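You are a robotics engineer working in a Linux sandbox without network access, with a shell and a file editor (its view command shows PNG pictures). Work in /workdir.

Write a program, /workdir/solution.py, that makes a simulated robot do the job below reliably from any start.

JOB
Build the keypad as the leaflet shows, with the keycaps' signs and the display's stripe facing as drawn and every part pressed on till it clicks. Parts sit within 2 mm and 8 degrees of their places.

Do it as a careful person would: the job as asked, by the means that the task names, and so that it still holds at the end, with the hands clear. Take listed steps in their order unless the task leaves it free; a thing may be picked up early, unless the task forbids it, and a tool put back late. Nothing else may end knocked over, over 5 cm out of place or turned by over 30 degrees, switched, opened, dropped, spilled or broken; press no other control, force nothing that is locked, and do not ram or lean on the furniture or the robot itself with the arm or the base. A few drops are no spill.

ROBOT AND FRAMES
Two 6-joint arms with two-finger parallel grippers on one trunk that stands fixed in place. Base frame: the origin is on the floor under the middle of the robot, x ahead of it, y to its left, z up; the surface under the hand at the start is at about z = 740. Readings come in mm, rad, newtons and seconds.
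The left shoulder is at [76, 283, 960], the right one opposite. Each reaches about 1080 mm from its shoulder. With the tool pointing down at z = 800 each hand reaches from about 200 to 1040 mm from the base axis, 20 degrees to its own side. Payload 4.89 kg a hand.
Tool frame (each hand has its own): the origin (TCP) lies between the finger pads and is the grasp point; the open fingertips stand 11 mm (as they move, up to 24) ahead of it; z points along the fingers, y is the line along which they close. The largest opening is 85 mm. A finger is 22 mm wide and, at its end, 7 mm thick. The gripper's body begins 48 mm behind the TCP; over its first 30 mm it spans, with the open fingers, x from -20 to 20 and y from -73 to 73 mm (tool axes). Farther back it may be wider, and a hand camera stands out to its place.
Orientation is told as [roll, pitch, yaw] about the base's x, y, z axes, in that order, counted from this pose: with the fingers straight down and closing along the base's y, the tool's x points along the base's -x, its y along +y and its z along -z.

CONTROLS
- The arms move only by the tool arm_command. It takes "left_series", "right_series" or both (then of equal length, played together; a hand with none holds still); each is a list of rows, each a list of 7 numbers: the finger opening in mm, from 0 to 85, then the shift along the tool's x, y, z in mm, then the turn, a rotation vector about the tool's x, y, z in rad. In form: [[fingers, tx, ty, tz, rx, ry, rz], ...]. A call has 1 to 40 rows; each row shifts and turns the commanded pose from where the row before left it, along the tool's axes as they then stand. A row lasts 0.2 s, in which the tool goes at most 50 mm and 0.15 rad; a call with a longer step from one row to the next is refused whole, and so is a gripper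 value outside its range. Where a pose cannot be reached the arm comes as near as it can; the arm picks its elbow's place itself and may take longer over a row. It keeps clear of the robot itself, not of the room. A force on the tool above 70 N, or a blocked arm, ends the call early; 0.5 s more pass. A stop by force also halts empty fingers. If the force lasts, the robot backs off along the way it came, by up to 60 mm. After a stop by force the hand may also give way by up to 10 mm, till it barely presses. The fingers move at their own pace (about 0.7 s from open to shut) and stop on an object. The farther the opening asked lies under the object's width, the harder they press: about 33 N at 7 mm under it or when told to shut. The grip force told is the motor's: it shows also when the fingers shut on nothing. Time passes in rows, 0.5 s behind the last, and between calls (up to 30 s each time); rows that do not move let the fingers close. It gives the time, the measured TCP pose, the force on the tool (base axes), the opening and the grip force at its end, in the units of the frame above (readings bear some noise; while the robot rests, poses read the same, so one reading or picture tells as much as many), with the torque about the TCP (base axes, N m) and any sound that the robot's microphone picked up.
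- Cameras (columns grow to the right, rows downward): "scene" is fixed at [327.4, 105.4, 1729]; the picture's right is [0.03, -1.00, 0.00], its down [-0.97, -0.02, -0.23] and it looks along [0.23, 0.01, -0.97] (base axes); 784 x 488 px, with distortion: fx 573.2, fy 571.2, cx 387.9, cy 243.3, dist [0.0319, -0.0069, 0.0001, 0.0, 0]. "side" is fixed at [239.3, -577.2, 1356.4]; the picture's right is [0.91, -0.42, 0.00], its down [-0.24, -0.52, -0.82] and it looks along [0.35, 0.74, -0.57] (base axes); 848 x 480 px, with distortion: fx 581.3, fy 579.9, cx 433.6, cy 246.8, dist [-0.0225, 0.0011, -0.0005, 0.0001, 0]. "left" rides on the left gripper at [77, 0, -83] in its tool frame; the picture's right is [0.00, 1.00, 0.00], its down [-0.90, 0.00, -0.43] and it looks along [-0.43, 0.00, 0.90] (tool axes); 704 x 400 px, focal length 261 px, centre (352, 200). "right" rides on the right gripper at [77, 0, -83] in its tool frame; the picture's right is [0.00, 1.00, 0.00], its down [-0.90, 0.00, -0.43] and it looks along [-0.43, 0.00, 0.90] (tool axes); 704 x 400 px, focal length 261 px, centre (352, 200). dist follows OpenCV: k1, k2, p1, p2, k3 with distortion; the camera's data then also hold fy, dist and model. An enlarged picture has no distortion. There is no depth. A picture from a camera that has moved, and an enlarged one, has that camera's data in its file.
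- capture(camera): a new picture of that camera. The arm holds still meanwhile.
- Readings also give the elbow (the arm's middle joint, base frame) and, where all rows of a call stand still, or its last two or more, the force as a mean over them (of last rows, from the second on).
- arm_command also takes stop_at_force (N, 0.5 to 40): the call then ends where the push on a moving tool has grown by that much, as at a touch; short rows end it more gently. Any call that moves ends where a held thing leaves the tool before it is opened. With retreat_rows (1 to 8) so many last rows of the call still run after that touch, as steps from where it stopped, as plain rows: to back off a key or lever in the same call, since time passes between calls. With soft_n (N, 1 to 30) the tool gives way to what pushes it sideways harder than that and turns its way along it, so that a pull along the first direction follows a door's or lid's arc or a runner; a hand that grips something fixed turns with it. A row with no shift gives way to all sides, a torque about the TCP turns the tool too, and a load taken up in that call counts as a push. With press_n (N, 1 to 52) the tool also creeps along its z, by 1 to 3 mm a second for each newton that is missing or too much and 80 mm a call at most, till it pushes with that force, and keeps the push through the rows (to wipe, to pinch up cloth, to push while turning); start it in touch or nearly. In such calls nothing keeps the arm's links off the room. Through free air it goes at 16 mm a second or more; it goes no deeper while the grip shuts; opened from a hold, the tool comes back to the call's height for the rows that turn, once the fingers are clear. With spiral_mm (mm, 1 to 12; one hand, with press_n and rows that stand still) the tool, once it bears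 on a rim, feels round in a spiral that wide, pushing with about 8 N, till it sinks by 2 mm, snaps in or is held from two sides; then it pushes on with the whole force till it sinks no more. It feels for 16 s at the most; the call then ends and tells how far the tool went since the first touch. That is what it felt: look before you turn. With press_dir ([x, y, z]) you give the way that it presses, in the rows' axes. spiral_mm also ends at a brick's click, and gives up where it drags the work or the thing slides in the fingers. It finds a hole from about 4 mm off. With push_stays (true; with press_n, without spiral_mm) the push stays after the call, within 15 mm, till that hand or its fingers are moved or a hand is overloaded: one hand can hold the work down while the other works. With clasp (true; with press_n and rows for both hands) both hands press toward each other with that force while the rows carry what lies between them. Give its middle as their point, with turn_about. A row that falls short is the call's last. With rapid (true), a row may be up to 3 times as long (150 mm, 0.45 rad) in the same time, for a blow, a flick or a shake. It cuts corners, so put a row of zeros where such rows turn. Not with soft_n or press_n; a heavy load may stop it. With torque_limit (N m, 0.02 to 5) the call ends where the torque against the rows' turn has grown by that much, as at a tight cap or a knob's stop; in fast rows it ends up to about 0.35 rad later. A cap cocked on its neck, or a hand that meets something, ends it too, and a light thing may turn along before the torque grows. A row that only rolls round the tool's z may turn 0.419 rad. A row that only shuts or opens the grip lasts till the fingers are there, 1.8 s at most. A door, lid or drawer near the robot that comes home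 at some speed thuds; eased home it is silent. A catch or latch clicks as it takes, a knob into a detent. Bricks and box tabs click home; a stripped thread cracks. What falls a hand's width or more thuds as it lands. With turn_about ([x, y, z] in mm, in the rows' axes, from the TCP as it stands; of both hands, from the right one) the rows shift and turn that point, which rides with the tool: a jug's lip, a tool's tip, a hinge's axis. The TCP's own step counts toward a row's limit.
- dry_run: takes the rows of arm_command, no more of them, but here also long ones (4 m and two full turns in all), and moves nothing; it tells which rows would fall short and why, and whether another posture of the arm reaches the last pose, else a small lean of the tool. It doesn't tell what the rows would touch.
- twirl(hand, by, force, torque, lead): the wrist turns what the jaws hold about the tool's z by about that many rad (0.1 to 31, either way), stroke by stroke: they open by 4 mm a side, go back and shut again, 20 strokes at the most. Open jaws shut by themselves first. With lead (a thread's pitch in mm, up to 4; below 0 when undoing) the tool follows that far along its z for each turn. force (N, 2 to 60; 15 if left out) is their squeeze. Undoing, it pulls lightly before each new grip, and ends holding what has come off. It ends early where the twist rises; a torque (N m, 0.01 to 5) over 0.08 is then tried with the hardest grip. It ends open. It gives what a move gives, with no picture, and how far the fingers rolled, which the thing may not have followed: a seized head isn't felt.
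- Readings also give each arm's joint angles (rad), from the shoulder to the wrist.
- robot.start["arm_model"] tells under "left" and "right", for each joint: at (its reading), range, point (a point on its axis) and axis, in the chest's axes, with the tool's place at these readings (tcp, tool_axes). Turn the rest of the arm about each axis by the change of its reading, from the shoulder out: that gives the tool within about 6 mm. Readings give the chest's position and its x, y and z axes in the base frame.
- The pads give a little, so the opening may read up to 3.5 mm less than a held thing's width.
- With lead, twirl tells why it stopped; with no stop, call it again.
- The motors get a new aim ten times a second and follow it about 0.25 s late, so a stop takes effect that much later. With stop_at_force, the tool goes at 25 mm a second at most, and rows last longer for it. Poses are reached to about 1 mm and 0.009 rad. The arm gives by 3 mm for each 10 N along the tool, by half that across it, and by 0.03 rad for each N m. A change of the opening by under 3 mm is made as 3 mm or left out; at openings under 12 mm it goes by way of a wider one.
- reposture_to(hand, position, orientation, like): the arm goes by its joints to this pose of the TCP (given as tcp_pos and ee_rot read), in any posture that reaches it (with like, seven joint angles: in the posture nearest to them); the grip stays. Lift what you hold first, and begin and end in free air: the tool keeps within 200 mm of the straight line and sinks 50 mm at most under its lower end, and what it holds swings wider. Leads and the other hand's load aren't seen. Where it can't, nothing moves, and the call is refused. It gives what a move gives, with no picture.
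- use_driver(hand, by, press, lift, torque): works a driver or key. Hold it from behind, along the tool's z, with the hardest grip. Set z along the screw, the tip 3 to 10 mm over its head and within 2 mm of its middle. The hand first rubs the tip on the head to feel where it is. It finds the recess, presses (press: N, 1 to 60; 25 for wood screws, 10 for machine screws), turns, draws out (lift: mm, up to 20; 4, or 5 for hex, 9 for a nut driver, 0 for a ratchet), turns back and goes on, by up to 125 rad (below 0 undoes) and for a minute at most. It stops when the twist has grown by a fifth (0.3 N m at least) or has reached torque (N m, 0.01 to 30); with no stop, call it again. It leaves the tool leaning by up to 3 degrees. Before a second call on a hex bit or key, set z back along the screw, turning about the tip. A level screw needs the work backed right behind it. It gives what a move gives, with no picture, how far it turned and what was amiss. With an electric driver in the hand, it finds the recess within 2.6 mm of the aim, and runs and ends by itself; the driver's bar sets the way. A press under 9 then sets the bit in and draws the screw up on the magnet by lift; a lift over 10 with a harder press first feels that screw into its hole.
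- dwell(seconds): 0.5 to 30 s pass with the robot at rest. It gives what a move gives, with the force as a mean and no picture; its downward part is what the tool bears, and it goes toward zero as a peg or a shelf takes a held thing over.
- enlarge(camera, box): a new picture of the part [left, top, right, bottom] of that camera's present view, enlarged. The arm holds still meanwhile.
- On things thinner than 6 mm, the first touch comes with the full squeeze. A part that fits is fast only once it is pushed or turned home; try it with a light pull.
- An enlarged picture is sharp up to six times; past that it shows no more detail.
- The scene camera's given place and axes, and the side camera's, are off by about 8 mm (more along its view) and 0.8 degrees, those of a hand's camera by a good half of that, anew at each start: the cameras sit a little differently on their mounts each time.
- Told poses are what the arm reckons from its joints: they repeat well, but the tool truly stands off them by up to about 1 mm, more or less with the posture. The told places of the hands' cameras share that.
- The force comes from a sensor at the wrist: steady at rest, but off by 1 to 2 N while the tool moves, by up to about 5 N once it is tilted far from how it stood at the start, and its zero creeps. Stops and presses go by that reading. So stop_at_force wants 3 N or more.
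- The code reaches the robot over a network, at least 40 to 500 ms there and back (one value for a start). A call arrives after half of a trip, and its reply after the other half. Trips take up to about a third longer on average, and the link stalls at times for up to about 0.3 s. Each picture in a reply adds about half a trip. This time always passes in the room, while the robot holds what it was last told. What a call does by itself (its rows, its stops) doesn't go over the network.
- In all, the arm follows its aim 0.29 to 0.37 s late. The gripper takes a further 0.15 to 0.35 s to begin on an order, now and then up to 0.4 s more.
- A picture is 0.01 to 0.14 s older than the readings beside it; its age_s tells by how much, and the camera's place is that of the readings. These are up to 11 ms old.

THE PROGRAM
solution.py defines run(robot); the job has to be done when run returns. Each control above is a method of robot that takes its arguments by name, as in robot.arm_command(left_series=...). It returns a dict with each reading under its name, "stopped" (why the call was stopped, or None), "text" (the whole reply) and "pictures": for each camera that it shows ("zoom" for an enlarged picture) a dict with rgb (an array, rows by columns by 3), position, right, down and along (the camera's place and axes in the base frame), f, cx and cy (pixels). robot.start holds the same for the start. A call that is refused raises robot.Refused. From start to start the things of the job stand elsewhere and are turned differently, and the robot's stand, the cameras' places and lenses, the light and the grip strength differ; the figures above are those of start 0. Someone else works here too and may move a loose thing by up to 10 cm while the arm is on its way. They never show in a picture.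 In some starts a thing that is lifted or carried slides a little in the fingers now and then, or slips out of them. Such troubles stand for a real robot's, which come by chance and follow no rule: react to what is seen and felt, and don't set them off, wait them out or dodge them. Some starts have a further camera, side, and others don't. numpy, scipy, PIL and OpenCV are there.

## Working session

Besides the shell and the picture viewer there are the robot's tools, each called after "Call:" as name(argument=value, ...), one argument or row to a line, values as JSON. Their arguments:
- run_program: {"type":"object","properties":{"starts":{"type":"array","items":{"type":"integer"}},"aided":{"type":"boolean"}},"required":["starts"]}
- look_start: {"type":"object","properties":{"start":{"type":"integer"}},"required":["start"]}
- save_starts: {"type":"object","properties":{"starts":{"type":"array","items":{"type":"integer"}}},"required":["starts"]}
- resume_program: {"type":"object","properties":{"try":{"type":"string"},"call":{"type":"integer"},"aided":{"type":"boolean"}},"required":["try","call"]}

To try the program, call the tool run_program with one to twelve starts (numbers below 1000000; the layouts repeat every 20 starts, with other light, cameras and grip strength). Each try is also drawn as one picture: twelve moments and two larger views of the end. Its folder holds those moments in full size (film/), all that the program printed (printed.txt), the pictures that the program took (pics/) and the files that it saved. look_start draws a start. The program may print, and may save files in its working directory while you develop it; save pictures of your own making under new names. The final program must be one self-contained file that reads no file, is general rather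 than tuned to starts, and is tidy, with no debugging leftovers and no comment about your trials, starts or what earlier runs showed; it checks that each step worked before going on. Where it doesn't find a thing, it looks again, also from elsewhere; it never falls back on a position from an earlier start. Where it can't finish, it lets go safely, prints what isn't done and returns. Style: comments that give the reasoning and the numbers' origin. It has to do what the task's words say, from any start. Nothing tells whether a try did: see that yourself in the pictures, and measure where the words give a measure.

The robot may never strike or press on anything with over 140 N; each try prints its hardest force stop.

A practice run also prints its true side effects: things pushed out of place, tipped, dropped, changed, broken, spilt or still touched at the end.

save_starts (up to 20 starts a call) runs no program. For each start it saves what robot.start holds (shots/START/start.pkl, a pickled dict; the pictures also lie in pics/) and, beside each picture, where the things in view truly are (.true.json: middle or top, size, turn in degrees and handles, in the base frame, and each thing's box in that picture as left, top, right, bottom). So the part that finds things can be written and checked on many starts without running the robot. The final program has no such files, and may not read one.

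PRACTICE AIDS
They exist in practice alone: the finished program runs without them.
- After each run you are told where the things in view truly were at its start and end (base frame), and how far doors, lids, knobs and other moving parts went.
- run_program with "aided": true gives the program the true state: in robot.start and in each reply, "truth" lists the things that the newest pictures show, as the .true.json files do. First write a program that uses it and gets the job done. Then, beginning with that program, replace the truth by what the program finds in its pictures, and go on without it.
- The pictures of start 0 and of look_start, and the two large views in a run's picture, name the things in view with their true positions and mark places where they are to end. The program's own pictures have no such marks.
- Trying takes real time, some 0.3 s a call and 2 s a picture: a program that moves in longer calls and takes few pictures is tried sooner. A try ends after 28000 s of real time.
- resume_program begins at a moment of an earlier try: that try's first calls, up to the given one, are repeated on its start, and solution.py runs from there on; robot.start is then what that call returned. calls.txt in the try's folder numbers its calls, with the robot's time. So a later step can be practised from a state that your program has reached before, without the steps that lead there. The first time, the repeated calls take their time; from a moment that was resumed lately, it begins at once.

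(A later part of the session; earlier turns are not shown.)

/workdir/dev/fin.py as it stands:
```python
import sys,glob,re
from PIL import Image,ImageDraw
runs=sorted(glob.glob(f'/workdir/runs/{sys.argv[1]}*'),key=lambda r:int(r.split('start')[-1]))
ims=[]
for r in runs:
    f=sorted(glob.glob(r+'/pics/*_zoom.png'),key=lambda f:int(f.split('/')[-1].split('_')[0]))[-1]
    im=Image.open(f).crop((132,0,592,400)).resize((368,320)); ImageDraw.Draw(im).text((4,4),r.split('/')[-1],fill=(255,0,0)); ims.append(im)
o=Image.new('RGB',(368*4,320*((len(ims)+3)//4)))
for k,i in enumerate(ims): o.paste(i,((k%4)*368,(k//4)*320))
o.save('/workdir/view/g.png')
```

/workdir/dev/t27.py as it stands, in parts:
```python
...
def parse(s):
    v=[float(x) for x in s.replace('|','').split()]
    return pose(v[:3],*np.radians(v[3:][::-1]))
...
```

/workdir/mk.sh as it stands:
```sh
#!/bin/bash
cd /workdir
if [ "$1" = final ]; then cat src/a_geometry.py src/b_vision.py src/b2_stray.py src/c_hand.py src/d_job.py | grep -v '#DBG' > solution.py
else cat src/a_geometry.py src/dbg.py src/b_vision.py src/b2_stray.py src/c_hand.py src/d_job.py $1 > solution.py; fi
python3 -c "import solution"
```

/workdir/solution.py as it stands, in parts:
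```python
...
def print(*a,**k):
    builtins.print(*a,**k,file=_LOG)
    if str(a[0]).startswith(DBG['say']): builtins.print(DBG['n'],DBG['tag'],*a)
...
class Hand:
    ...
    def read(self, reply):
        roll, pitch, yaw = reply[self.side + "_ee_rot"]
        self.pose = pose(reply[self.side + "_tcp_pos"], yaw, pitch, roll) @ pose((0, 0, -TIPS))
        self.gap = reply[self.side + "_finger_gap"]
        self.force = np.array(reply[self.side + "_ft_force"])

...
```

Call:
run_program(
  starts=[2,5,8,11,14,19],
)

```text
start 2: the program ran to its end; ended at 2069 s after 1163 calls; force stops 0; side effects: none; picture: runs/040_start2/film.png
truly, at the start (base frame, mm): keypad case middle [539.0, 189.0, 756.0], turned -74.0 degrees; key switch middle [724.0, 5.0, 748.0], turned -13.0 degrees; key switch middle [599.0, 41.0, 748.0], turned -10.0 degrees; key switch middle [748.0, 138.0, 748.0], turned 118.0 degrees; key switch middle [524.0, -68.0, 748.0], turned -50.0 degrees; key switch middle [783.0, -147.0, 748.0], turned -72.0 degrees; key switch middle [645.0, -163.0, 748.0], turned 86.0 degrees; key switch middle [761.0, 47.0, 748.0], turned 128.0 degrees; key switch middle [720.0, 190.0, 748.0], turned 167.0 degrees; red keycap middle [653.0, -129.0, 745.0], turned -82.0 degrees; yellow keycap middle [654.0, -321.0, 745.0], turned 104.0 degrees; white keycap middle [637.0, -269.0, 745.0], turned -93.0 degrees; purple keycap middle [680.0, -82.0, 745.0], turned -69.0 degrees; blue keycap middle [563.0, -45.0, 745.0], turned 31.0 degrees; orange keycap middle [852.0, -185.0, 745.0], turned 170.0 degrees; green keycap middle [787.0, -60.0, 745.0], turned -104.0 degrees
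truly, at the end (base frame, mm): keypad case middle [538.0, 189.0, 756.0], turned -74.0 degrees; key switch middle [492.0, 219.0, 763.0], turned -74.0 degrees; key switch middle [519.0, 226.0, 763.0], turned 106.0 degrees; key switch middle [541.0, 148.0, 763.0], turned 15.0 degrees; key switch middle [526.0, 200.0, 763.0], turned -74.0 degrees; key switch middle [514.0, 141.0, 763.0], turned 15.0 degrees; key switch middle [506.0, 167.0, 763.0], turned 106.0 degrees; key switch middle [499.0, 193.0, 763.0], turned 15.0 degrees; key switch middle [533.0, 174.0, 763.0], turned 105.0 degrees; red keycap middle [519.0, 226.0, 771.0], turned 16.0 degrees; yellow keycap middle [526.0, 200.0, 771.0], turned -75.0 degrees; white keycap middle [533.0, 174.0, 771.0], turned 105.0 degrees; purple keycap middle [541.0, 148.0, 771.0], turned 105.0 degrees; blue keycap middle [492.0, 219.0, 771.0], turned -75.0 degrees; orange keycap middle [499.0, 193.0, 771.0], turned -75.0 degrees; green keycap middle [506.0, 167.0, 771.0], turned -75.0 degrees
1161 right knob The keypad is built.
1163 right knob The keypad: end

start 5: the program ran to its end; ended at 1819 s after 1119 calls; force stops 0; side effects: none; picture: runs/040_start5/film.png
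truly, at the start (base frame, mm): keypad case middle [551.0, 5.0, 756.0], turned -173.0 degrees; key switch middle [474.0, -103.0, 748.0], turned -65.0 degrees; key switch middle [629.0, 105.0, 748.0], turned 13.0 degrees; key switch middle [473.0, 289.0, 748.0], turned -128.0 degrees; key switch middle [653.0, -168.0, 748.0], turned 87.0 degrees; key switch middle [652.0, 141.0, 748.0], turned 92.0 degrees; key switch middle [384.0, 145.0, 748.0], turned 17.0 degrees; key switch middle [631.0, -99.0, 748.0], turned 47.0 degrees; key switch middle [531.0, 234.0, 748.0], turned -17.0 degrees; red keycap middle [703.0, -139.0, 745.0], turned -55.0 degrees; yellow keycap middle [505.0, -293.0, 745.0], turned -166.0 degrees; white keycap middle [678.0, -81.0, 745.0], turned -9.0 degrees; purple keycap middle [448.0, -260.0, 745.0], turned -142.0 degrees; blue keycap middle [511.0, -237.0, 745.0], turned -58.0 degrees; orange keycap middle [693.0, 187.0, 745.0], turned 23.0 degrees; green keycap middle [572.0, -432.0, 745.0], turned -90.0 degrees
truly, at the end (base frame, mm): keypad case middle [550.0, 5.0, 756.0], turned -173.0 degrees; key switch middle [590.0, 17.0, 763.0], turned -84.0 degrees; key switch middle [509.0, 8.0, 763.0], turned 7.0 degrees; key switch middle [506.0, 36.0, 763.0], turned -83.0 degrees; key switch middle [536.0, 11.0, 763.0], turned 7.0 degrees; key switch middle [586.0, 45.0, 763.0], turned 97.0 degrees; key switch middle [560.0, 42.0, 763.0], turned 7.0 degrees; key switch middle [563.0, 14.0, 763.0], turned 7.0 degrees; key switch middle [533.0, 39.0, 763.0], turned 6.0 degrees; red keycap middle [590.0, 17.0, 771.0], turned 97.0 degrees; yellow keycap middle [563.0, 14.0, 771.0], turned -173.0 degrees; white keycap middle [536.0, 11.0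, 771.0], turned -84.0 degrees; purple keycap middle [509.0, 8.0, 771.0], turned -174.0 degrees; blue keycap middle [586.0, 45.0, 771.0], turned -174.0 degrees; orange keycap middle [560.0, 42.0, 771.0], turned -173.0 degrees; green keycap middle [533.0, 39.0, 771.0], turned -174.0 degrees
1117 right knob The keypad is built.
1119 right knob The keypad: end

start 8: the program ran to its end; ended at 1786 s after 1147 calls; force stops 0; side effects: none; picture: runs/040_start8/film.png
truly, at the start (base frame, mm): keypad case middle [710.0, -92.0, 756.0], turned 164.0 degrees; key switch middle [660.0, 78.0, 748.0], turned -75.0 degrees; key switch middle [756.0, 158.0, 748.0], turned 22.0 degrees; key switch middle [592.0, 30.0, 748.0], turned -86.0 degrees; key switch middle [616.0, -199.0, 748.0], turned 105.0 degrees; key switch middle [694.0, 39.0, 748.0], turned -100.0 degrees; key switch middle [615.0, 71.0, 748.0], turned 110.0 degrees; key switch middle [746.0, 64.0, 748.0], turned 150.0 degrees; key switch middle [733.0, 100.0, 748.0], turned -93.0 degrees; red keycap middle [727.0, -305.0, 745.0], turned -174.0 degrees; yellow keycap middle [698.0, -238.0, 745.0], turned -147.0 degrees; white keycap middle [659.0, -193.0, 745.0], turned 29.0 degrees; purple keycap middle [615.0, -241.0, 745.0], turned 177.0 degrees; blue keycap middle [552.0, -66.0, 745.0], turned -53.0 degrees; orange keycap middle [548.0, -111.0, 745.0], turned -16.0 degrees; green keycap middle [466.0, -296.0, 745.0], turned 15.0 degrees
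truly, at the end (base frame, mm): keypad case middle [709.0, -92.0, 756.0], turned 164.0 degrees; key switch middle [758.0, -69.0, 763.0], turned -16.0 degrees; key switch middle [680.0, -47.0, 763.0], turned -15.0 degrees; key switch middle [698.0, -81.0, 763.0], turned 164.0 degrees; key switch middle [724.0, -88.0, 763.0], turned -15.0 degrees; key switch middle [750.0, -95.0, 763.0], turned -106.0 degrees; key switch middle [732.0, -61.0, 763.0], turned 74.0 degrees; key switch middle [672.0, -74.0, 763.0], turned 164.0 degrees; key switch middle [706.0, -54.0, 763.0], turned -105.0 degrees; red keycap middle [750.0, -95.0, 771.0], turned -15.0 degrees; yellow keycap middle [724.0, -88.0, 771.0], turned 164.0 degrees; white keycap middle [698.0, -81.0, 771.0], turned -16.0 degrees; purple keycap middle [672.0, -74.0, 771.0], turned -16.0 degrees; blue keycap middle [758.0, -69.0, 771.0], turned 165.0 degrees; orange keycap middle [732.0, -61.0, 771.0], turned 164.0 degrees; green keycap middle [706.0, -54.0, 771.0], turned 165.0 degrees
1145 right knob The keypad is built.
1147 right knob The keypad: end

start 11: the program ran to its end; ended at 1873 s after 990 calls; force stops 0; side effects: none; picture: runs/040_start11/film.png
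truly, at the start (base frame, mm): keypad case middle [550.0, -7.0, 756.0], turned -89.0 degrees; key switch middle [423.0, 183.0, 748.0], turned -60.0 degrees; key switch middle [650.0, 222.0, 748.0], turned 102.0 degrees; key switch middle [516.0, 294.0, 748.0], turned -83.0 degrees; key switch middle [664.0, -155.0, 748.0], turned -91.0 degrees; key switch middle [713.0, 223.0, 748.0], turned 78.0 degrees; key switch middle [688.0, 14.0, 748.0], turned 104.0 degrees; key switch middle [601.0, 131.0, 748.0], turned 26.0 degrees; key switch middle [545.0, 118.0, 748.0], turned 39.0 degrees; red keycap middle [708.0, -59.0, 745.0], turned -42.0 degrees; yellow keycap middle [403.0, -58.0, 745.0], turned -40.0 degrees; white keycap middle [560.0, -123.0, 745.0], turned 166.0 degrees; purple keycap middle [424.0, -18.0, 745.0], turned -52.0 degrees; blue keycap middle [521.0, -389.0, 745.0], turned 158.0 degrees; orange keycap middle [676.0, -105.0, 745.0], turned 7.0 degrees; green keycap middle [502.0, -201.0, 745.0], turned 26.0 degrees
truly, at the end (base frame, mm): keypad case middle [549.0, -7.0, 756.0], turned -89.0 degrees; key switch middle [512.0, 33.0, 763.0], turned -89.0 degrees; key switch middle [513.0, 6.0, 763.0], turned -89.0 degrees; key switch middle [513.0, -48.0, 763.0], turned -179.0 degrees; key switch middle [541.0, 6.0, 763.0], turned 0.0 degrees; key switch middle [513.0, -21.0, 763.0], turned 1.0 degrees; key switch middle [540.0, 33.0, 763.0], turned -180.0 degrees; key switch middle [541.0, -21.0, 763.0], turned -89.0 degrees; key switch middle [541.0, -48.0, 763.0], turned 91.0 degrees; red keycap middle [540.0, 33.0, 771.0], turned -89.0 degrees; yellow keycap middle [541.0, 6.0, 771.0], turned -89.0 degrees; white keycap middle [541.0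, -21.0, 771.0], turned -89.0 degrees; purple keycap middle [541.0, -48.0, 771.0], turned 91.0 degrees; blue keycap middle [512.0, 33.0, 771.0], turned -88.0 degrees; orange keycap middle [513.0, 6.0, 771.0], turned -89.0 degrees; green keycap middle [513.0, -21.0, 771.0], turned -88.0 degrees
988 right knob The keypad is built.
990 right knob The keypad: end

start 14: the program ran to its end; ended at 1811 s after 1014 calls; force stops 0; side effects: none; picture: runs/040_start14/film.png
truly, at the start (base frame, mm): keypad case middle [582.0, 58.0, 756.0], turned 115.0 degrees; key switch middle [730.0, 5.0, 748.0], turned 40.0 degrees; key switch middle [523.0, 249.0, 748.0], turned -15.0 degrees; key switch middle [657.0, 226.0, 748.0], turned 97.0 degrees; key switch middle [472.0, 65.0, 748.0], turned 105.0 degrees; key switch middle [748.0, 53.0, 748.0], turned -81.0 degrees; key switch middle [581.0, -85.0, 748.0], turned 145.0 degrees; key switch middle [516.0, 185.0, 748.0], turned 158.0 degrees; key switch middle [580.0, 296.0, 748.0], turned -144.0 degrees; red keycap middle [557.0, -123.0, 745.0], turned 166.0 degrees; yellow keycap middle [718.0, -190.0, 745.0], turned 113.0 degrees; white keycap middle [731.0, 142.0, 745.0], turned 16.0 degrees; purple keycap middle [586.0, -268.0, 745.0], turned -56.0 degrees; blue keycap middle [539.0, -179.0, 745.0], turned 157.0 degrees; orange keycap middle [626.0, 181.0, 745.0], turned -83.0 degrees; green keycap middle [470.0, 152.0, 745.0], turned -179.0 degrees
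truly, at the end (base frame, mm): keypad case middle [582.0, 58.0, 756.0], turned 115.0 degrees; key switch middle [595.0, 49.0, 763.0], turned 115.0 degrees; key switch middle [609.0, 85.0, 763.0], turned -65.0 degrees; key switch middle [620.0, 61.0, 763.0], turned 25.0 degrees; key switch middle [572.0, 98.0, 763.0], turned 25.0 degrees; key switch middle [583.0, 74.0, 763.0], turned -155.0 degrees; key switch middle [606.0, 24.0, 763.0], turned -65.0 degrees; key switch middle [631.0, 36.0, 763.0], turned 25.0 degrees; key switch middle [597.0, 110.0, 763.0], turned 25.0 degrees; red keycap middle [606.0, 24.0, 771.0], turned 24.0 degrees; yellow keycap middle [595.0, 49.0, 771.0], turned 115.0 degrees; white keycap middle [583.0, 74.0, 771.0], turned 115.0 degrees; purple keycap middle [572.0, 98.0, 771.0], turned 115.0 degrees; blue keycap middle [631.0, 36.0, 771.0], turned 115.0 degrees; orange keycap middle [620.0, 61.0, 771.0], turned 115.0 degrees; green keycap middle [609.0, 85.0, 771.0], turned 115.0 degrees
1012 right knob The keypad is built.
1014 right knob The keypad: end

start 19: the program ran to its end; ended at 2072 s after 1149 calls; force stops 0; side effects: none; picture: runs/040_start19/film.png
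truly, at the start (base frame, mm): keypad case middle [680.0, -17.0, 756.0], turned -87.0 degrees; key switch middle [766.0, 75.0, 748.0], turned 147.0 degrees; key switch middle [513.0, 75.0, 748.0], turned -5.0 degrees; key switch middle [598.0, 250.0, 748.0], turned 39.0 degrees; key switch middle [657.0, 303.0, 748.0], turned -126.0 degrees; key switch middle [523.0, -21.0, 748.0], turned 163.0 degrees; key switch middle [623.0, 118.0, 748.0], turned -132.0 degrees; key switch middle [447.0, 151.0, 748.0], turned 100.0 degrees; key switch middle [723.0, 218.0, 748.0], turned 128.0 degrees; red keycap middle [578.0, 5.0, 745.0], turned 125.0 degrees; yellow keycap middle [778.0, -115.0, 745.0], turned -65.0 degrees; white keycap middle [576.0, 116.0, 745.0], turned 55.0 degrees; purple keycap middle [494.0, 129.0, 745.0], turned -42.0 degrees; blue keycap middle [701.0, -197.0, 745.0], turned 9.0 degrees; orange keycap middle [626.0, -254.0, 745.0], turned -1.0 degrees; green keycap middle [557.0, 73.0, 745.0], turned 81.0 degrees
truly, at the end (base frame, mm): keypad case middle [679.0, -17.0, 756.0], turned -87.0 degrees; key switch middle [670.0, -4.0, 763.0], turned 93.0 degrees; key switch middle [673.0, -58.0, 763.0], turned -86.0 degrees; key switch middle [642.0, -6.0, 763.0], turned -176.0 degrees; key switch middle [645.0, -60.0, 763.0], turned 94.0 degrees; key switch middle [668.0, 23.0, 763.0], turned -177.0 degrees; key switch middle [672.0, -31.0, 763.0], turned -177.0 degrees; key switch middle [644.0, -33.0, 763.0], turned 4.0 degrees; key switch middle [640.0, 21.0, 763.0], turned 3.0 degrees; red keycap middle [668.0, 23.0, 771.0], turned 3.0 degrees; yellow keycap middle [670.0, -4.0, 771.0], turned -87.0 degrees; white keycap middle [672.0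, -31.0, 771.0], turned -177.0 degrees; purple keycap middle [673.0, -58.0, 771.0], turned -86.0 degrees; blue keycap middle [640.0, 21.0, 771.0], turned -87.0 degrees; orange keycap middle [642.0, -6.0, 771.0], turned -87.0 degrees; green keycap middle [644.0, -33.0, 771.0], turned -87.0 degrees
1147 right knob The keypad is built.
1149 right knob The keypad: end
```

```bash
cd /workdir && python3 dev/fin.py 040_ && cp -r src src_v7 && ./mk.sh final && wc solution.py && grep -n "DBG\|dbg\|P6\|EVENT" solution.py; awk 'length>110{print FILENAME": "FNR": "length}' solution.py; python3 -m pyflakes solution.py 2>/dev/null; python3 - <<'E'
import ast,re,collections
s=open('/workdir/solution.py').read(); t=ast.parse(s)
names=set()
for n in ast.walk(t):
    if isinstance(n,(ast.FunctionDef,ast.ClassDef)): names.add(n.name)
    elif isinstance(n,ast.Name) and isinstance(n.ctx,ast.Store): names.add(n.id)
    elif isinstance(n,ast.Attribute) and isinstance(n.ctx,ast.Store): names.add(n.attr)
    elif isinstance(n,ast.alias): names.add((n.asname or n.name).split('.')[0])
    elif isinstance(n,ast.arg): names.add(n.arg)
print('single use:',[n for n in names if len(re.findall(r'\b'+n+r'\b',s))<2])
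# unused locals
for f in ast.walk(t):
    if isinstance(f,ast.FunctionDef):
        st={n.id for n in ast.walk(f) if isinstance(n,ast.Name) and isinstance(n.ctx,ast.Store)}|{a.arg for a in f.args.args}
        ld={n.id for n in ast.walk(f) if isinstance(n,ast.Name) and isinstance(n.ctx,ast.Load)}
        if st-ld-{'_','self'}: print(f.name,st-ld-{'_','self'})
E
grep -n -i "trial\|start \|run \|earlier\|open(" solution.py; diff final_035.py solution.py | grep '^[<>]' | cut -c1-130
```

```text
 1652 10475 81984 solution.py
single use: ['run']
373:        trial = nudged(start, change)
374:        return np.concatenate([each.misses(trial) for each in edges] + [values / doubt[free]])
783:        start = pose((*(middle + behind * way)[:2], tips), yaw) @ pose((0, aside, 0))
1176:            values = least_squares(lambda trial: np.concatenate(misses(trial)), values, x_scale="jac",
> from scipy.stats import siegelslopes
> TABLE_EDGE = 310  # nearer to the robot than this, what shows may be the floor or the robot's foot
> # The leaflet is an A3 sheet that leans back by 21 degrees on a stand. These are points all over
> # it, with 5 mm to spare at each end, from the middle of its foot.
> LEAFLET = np.array([(x, y, z) for x, z in (*np.linspace((0, 0), (106, 277), 16), (200, 0))
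>                     for y in np.linspace(-215, 215, 23)])
> 
<         return cv2.convexHull(np.clip(self.project(solid), -9000, 9000).astype("i4"))
>         """The outline (pixels) round those of a convex solid's points that are before the camera."""
>         ahead = solid[apply(inverse(self.camera), solid)[:, 2] > 30]
>         pixels = self.project(ahead) if len(ahead) else [(-9, -9)]
>         return cv2.convexHull(np.clip(pixels, -9000, 9000).astype("i4"))
> def large_patches(views):
>     """The patches on the table that outsize any part, as (view, rim at table height, middle, sides)."""
>     for view in views:
>         for rim in patches(view)[0]:
>             flat = view.on_level(rim, TABLE_Z)[:, :2]
>             middle, sides, _ = cv2.minAreaRect(flat.astype("f4"))
>             if max(sides) > 90 and min(sides) > 20 and abs(middle[1]) < 450 and middle[0] > TABLE_EDGE - 30:
>                 yield view, flat, middle, sides
> 
> 
> def find_leaflet(views):
>     """Points all over the leaflet. Its foot is the near side of the long patches at the table's back."""
>     rims = [flat for _, flat, middle, sides in large_patches(views) if max(sides) > 200 and middle[0] > 650]
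>     if not rims:
>         return LEAFLET + (2000, 0, TABLE_Z)  # what a survey doesn't show is out of the hands' way
>     x, y = np.vstack(rims).T
>     strips = np.unique(y // 10) * 10 + 5
>     slope, offset = siegelslopes([x[abs(y - strip) <= 5].min() for strip in strips], strips)
>     foot = y[abs(x - offset - slope * y) < 5]
>     middle = (foot.min() + foot.max()) / 2
>     return apply(pose((offset + slope * middle, middle, TABLE_Z), -math.atan(slope)), LEAFLET)
> 
> 
<     def __init__(self, things, table):
<         self.things, self.table = sorted(things, key=lambda thing: thing[1][:, 2].max()), table
>     def __init__(self, things, leaflet, table):
>         self.things = sorted(things, key=lambda thing: thing[1][:, 2].max())
>         self.leaflet, self.table = leaflet, table
<         return lambda at: map_coordinates(field, np.moveaxis(at - corner, -1, 0), order=1, mode="nearest")
> 
>         def room(at):
>             low = map_coordinates(field, np.moveaxis(at - corner, -1, 0), order=1, mode="nearest")
>             return np.minimum(low, depth_outside(self.leaflet, at))  # it is too tall for the grid
> 
>         return room
<         things = [(("wood",), level([(0, 0)], self.table))] + self.things
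>         things = [(("wood",), level([(0, 0)], self.table)), *self.things, (("white", "black"), self.leaflet)]
<         for n, (_, solid) in enumerate(self.things, 1):
>         for n, (_, solid) in enumerate(things[1:], 1):
> def identify(kind, rivals, views, around, near, dice):
>     """As find_pose, but with no fit at all if one of the rival kinds fits the same thing better.
> 
>     A part in like paints can pass for the one sought, with fits that multiply to 0.42 at most.
>     """
>     frame, colour, share = find_pose(kind, views, around, near, dice)
>     middle = kind.middle(frame)
>     for rival in rivals if colour > 0.15 and colour * share < 0.5 else ():
>         other, *fits = find_pose(rival, views, around, middle, dice)
>         if math.prod(fits) > colour * share and apart(rival.middle(other), middle) < rival.radius:
>             return frame, 0, 0
>     return frame, colour, share
> 
> 
< def free_grasps(kind, frame, room):
> def free_grasps(kind, frame, closings, room):
<     For each closing line and lean, the fingers take the place with most room and hold. The
>     For each closing pose and lean, the fingers take the place with most room and hold. The
<     for closing, lean in itertools.product(closing_poses(kind, frame), leans):
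>     for closing, lean in itertools.product(closings, leans):
< TABLE_EDGE = 310  # nearer to the robot than this, what shows may be the floor or the robot's foot
<         self.leaflet = np.zeros((0, 2))  # points of its outline, as if they lay on the table
>         self.leaflet = find_leaflet([])
>         self.searches_left = 100  # places to examine; a dropped part takes a few, a wedged one some twenty
>     def clearance(self, at):
>         """Distance from the case or the leaflet, whichever is nearer."""
>         return min(self.case_clearance(at), depth_outside(self.leaflet, at))
> 
>         self.leaflet = find_leaflet(views)
<         """Try the large patches of a survey for the case. Those at the table's back are the leaflet."""
<         large = []
<         for view in views:
<             for rim in patches(view)[0]:
<                 flat = view.on_level(rim, TABLE_Z)[:, :2]
<                 middle, sides, _ = cv2.minAreaRect(flat.astype("f4"))
<                 on_table = abs(middle[1]) < 450 and middle[0] > TABLE_EDGE - 30
<                 if max(sides) > 90 and min(sides) > 20 and on_table:
<                     large.append((sides[0] * sides[1], view, flat, middle))
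<         large.sort(key=lambda patch: abs(patch[0] - 20000))  # mm^2 that the case covers, with its walls
<         for _, view, _, middle in large:
>         """Try the large patches of a survey for the case, which with its walls covers 20000 mm^2."""
>         large = sorted(large_patches(views), key=lambda patch: abs(math.prod(patch[3]) - 20000))
>         for view, _, middle, _ in large:
<                 self.leaflet = np.vstack([self.leaflet] + [flat[::5] for _, _, flat, at in large
<                                                            if self.case_clearance(at) > 20 and at[0] > 650])
<         """Room between the open fingers and the case or the other loose parts."""
>         """Room between the open fingers and the case, the leaflet or the other loose parts."""
<         return min(gaps + [self.case_clearance(point) for point in rim])
>         return min(gaps + [self.clearance(point) for point in rim])
<         """The case as built so far, and these loose parts."""
>         """The case as built so far, the leaflet and these loose parts."""
<         return Surroundings(things, table)
>         return Surroundings(things, self.leaflet, table)
<                      if at[0] < self.leaflet_foot(at[1]) and (wide or apart(at, near) < 220)]
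>                      if wide or apart(at, near) < 220]
>         self.searches_left -= 1
>         if self.searches_left < 0:
>             raise Trouble("the search for it has been given up")
<         return find_pose(kind, views, around, near, self.dice)
>         ruled_out = {kind, *(step.kind for step in self.done)}
>         rivals = [other for other in KINDS if other not in ruled_out]
>         return identify(kind, rivals, views, around, near, self.dice)
<         under 0.05 in the one or under 0.3 in the other. In deep shade only its colour may tell.
>         under 0.15 in the one or under 0.4 in the other. In deep shade only its colour may tell.
>         Just before the leaflet the hand fits only side on, and a push would shift the leaflet.
>         There the fingers may close across the part's corners, which turns it square to them.
<         room = self.surroundings(self.loose).room_round(frame[:3, 3])
<         _, grasp, opening, width, gap = self.best_of(hand, free_grasps(kind, frame, room))
>         middle = kind.middle(frame)
>         room = self.surroundings(self.loose).room_round(middle)
>         grasps = list(free_grasps(kind, frame, closing_poses(kind, frame), room))
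>         cornered = depth_outside(self.leaflet, middle) < 50
>         if cornered:
>             side_on = [pose(middle, yaw) for yaw in (-0.4, 0, 0.4)]
>             grasps += [(cost + 9, *rest) for cost, *rest in free_grasps(kind, frame, side_on, room)]
>         _, grasp, opening, width, gap = self.best_of(hand, grasps)
<         if (gap < 0) != (self.vain % 3 == 0):
>         if not cornered and (gap < 0) != (self.vain % 3 == 0):
<         raise Astray(kind.middle(frame), hemmed_in=True)
>         raise Astray(middle, hemmed_in=True)
<             if on_table and self.case_clearance(middle) > 30 and not astray.hemmed_in:
>             if on_table and self.clearance(middle) > 30 and not astray.hemmed_in:
>         self.leaflet = find_leaflet(views)  # the same pictures now tell more exactly
```

View /workdir/view/g.png

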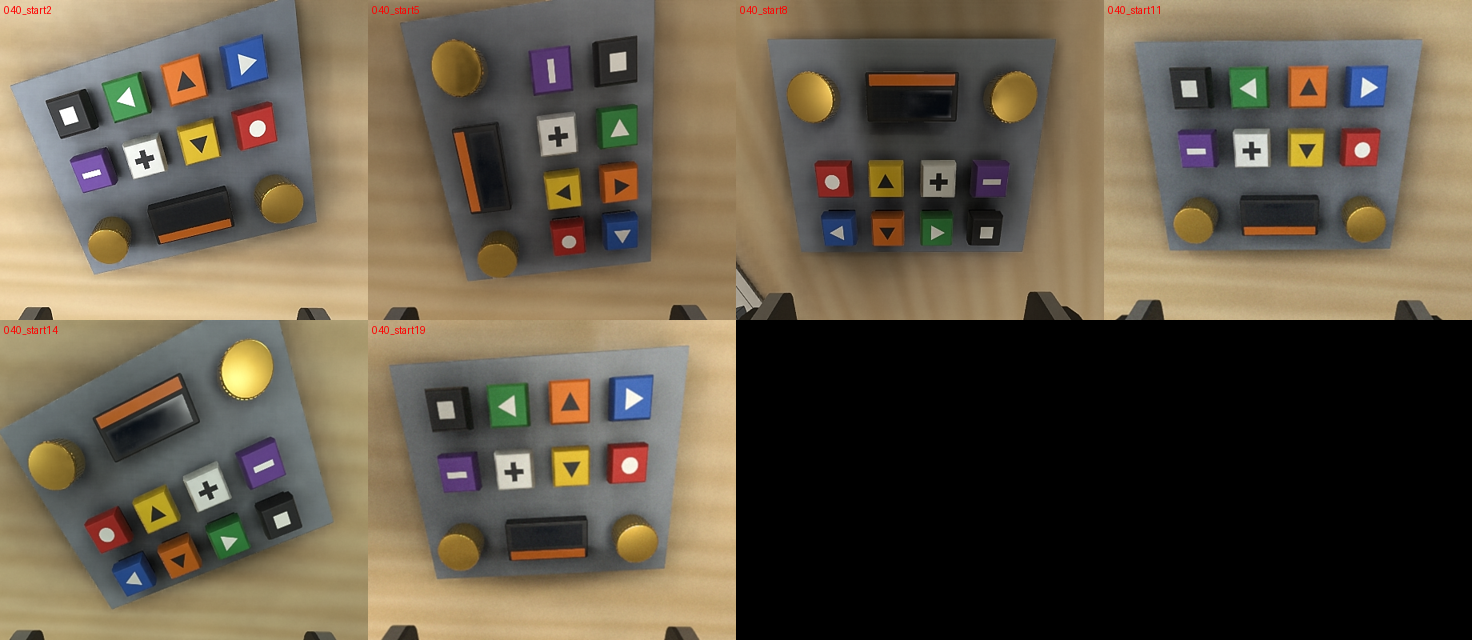

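```bash
cd /workdir && cp solution.py final_041.py && md5sum solution.py
```

```text
4525f450d6a32ca32a6b7039d5e61a89  solution.py
```

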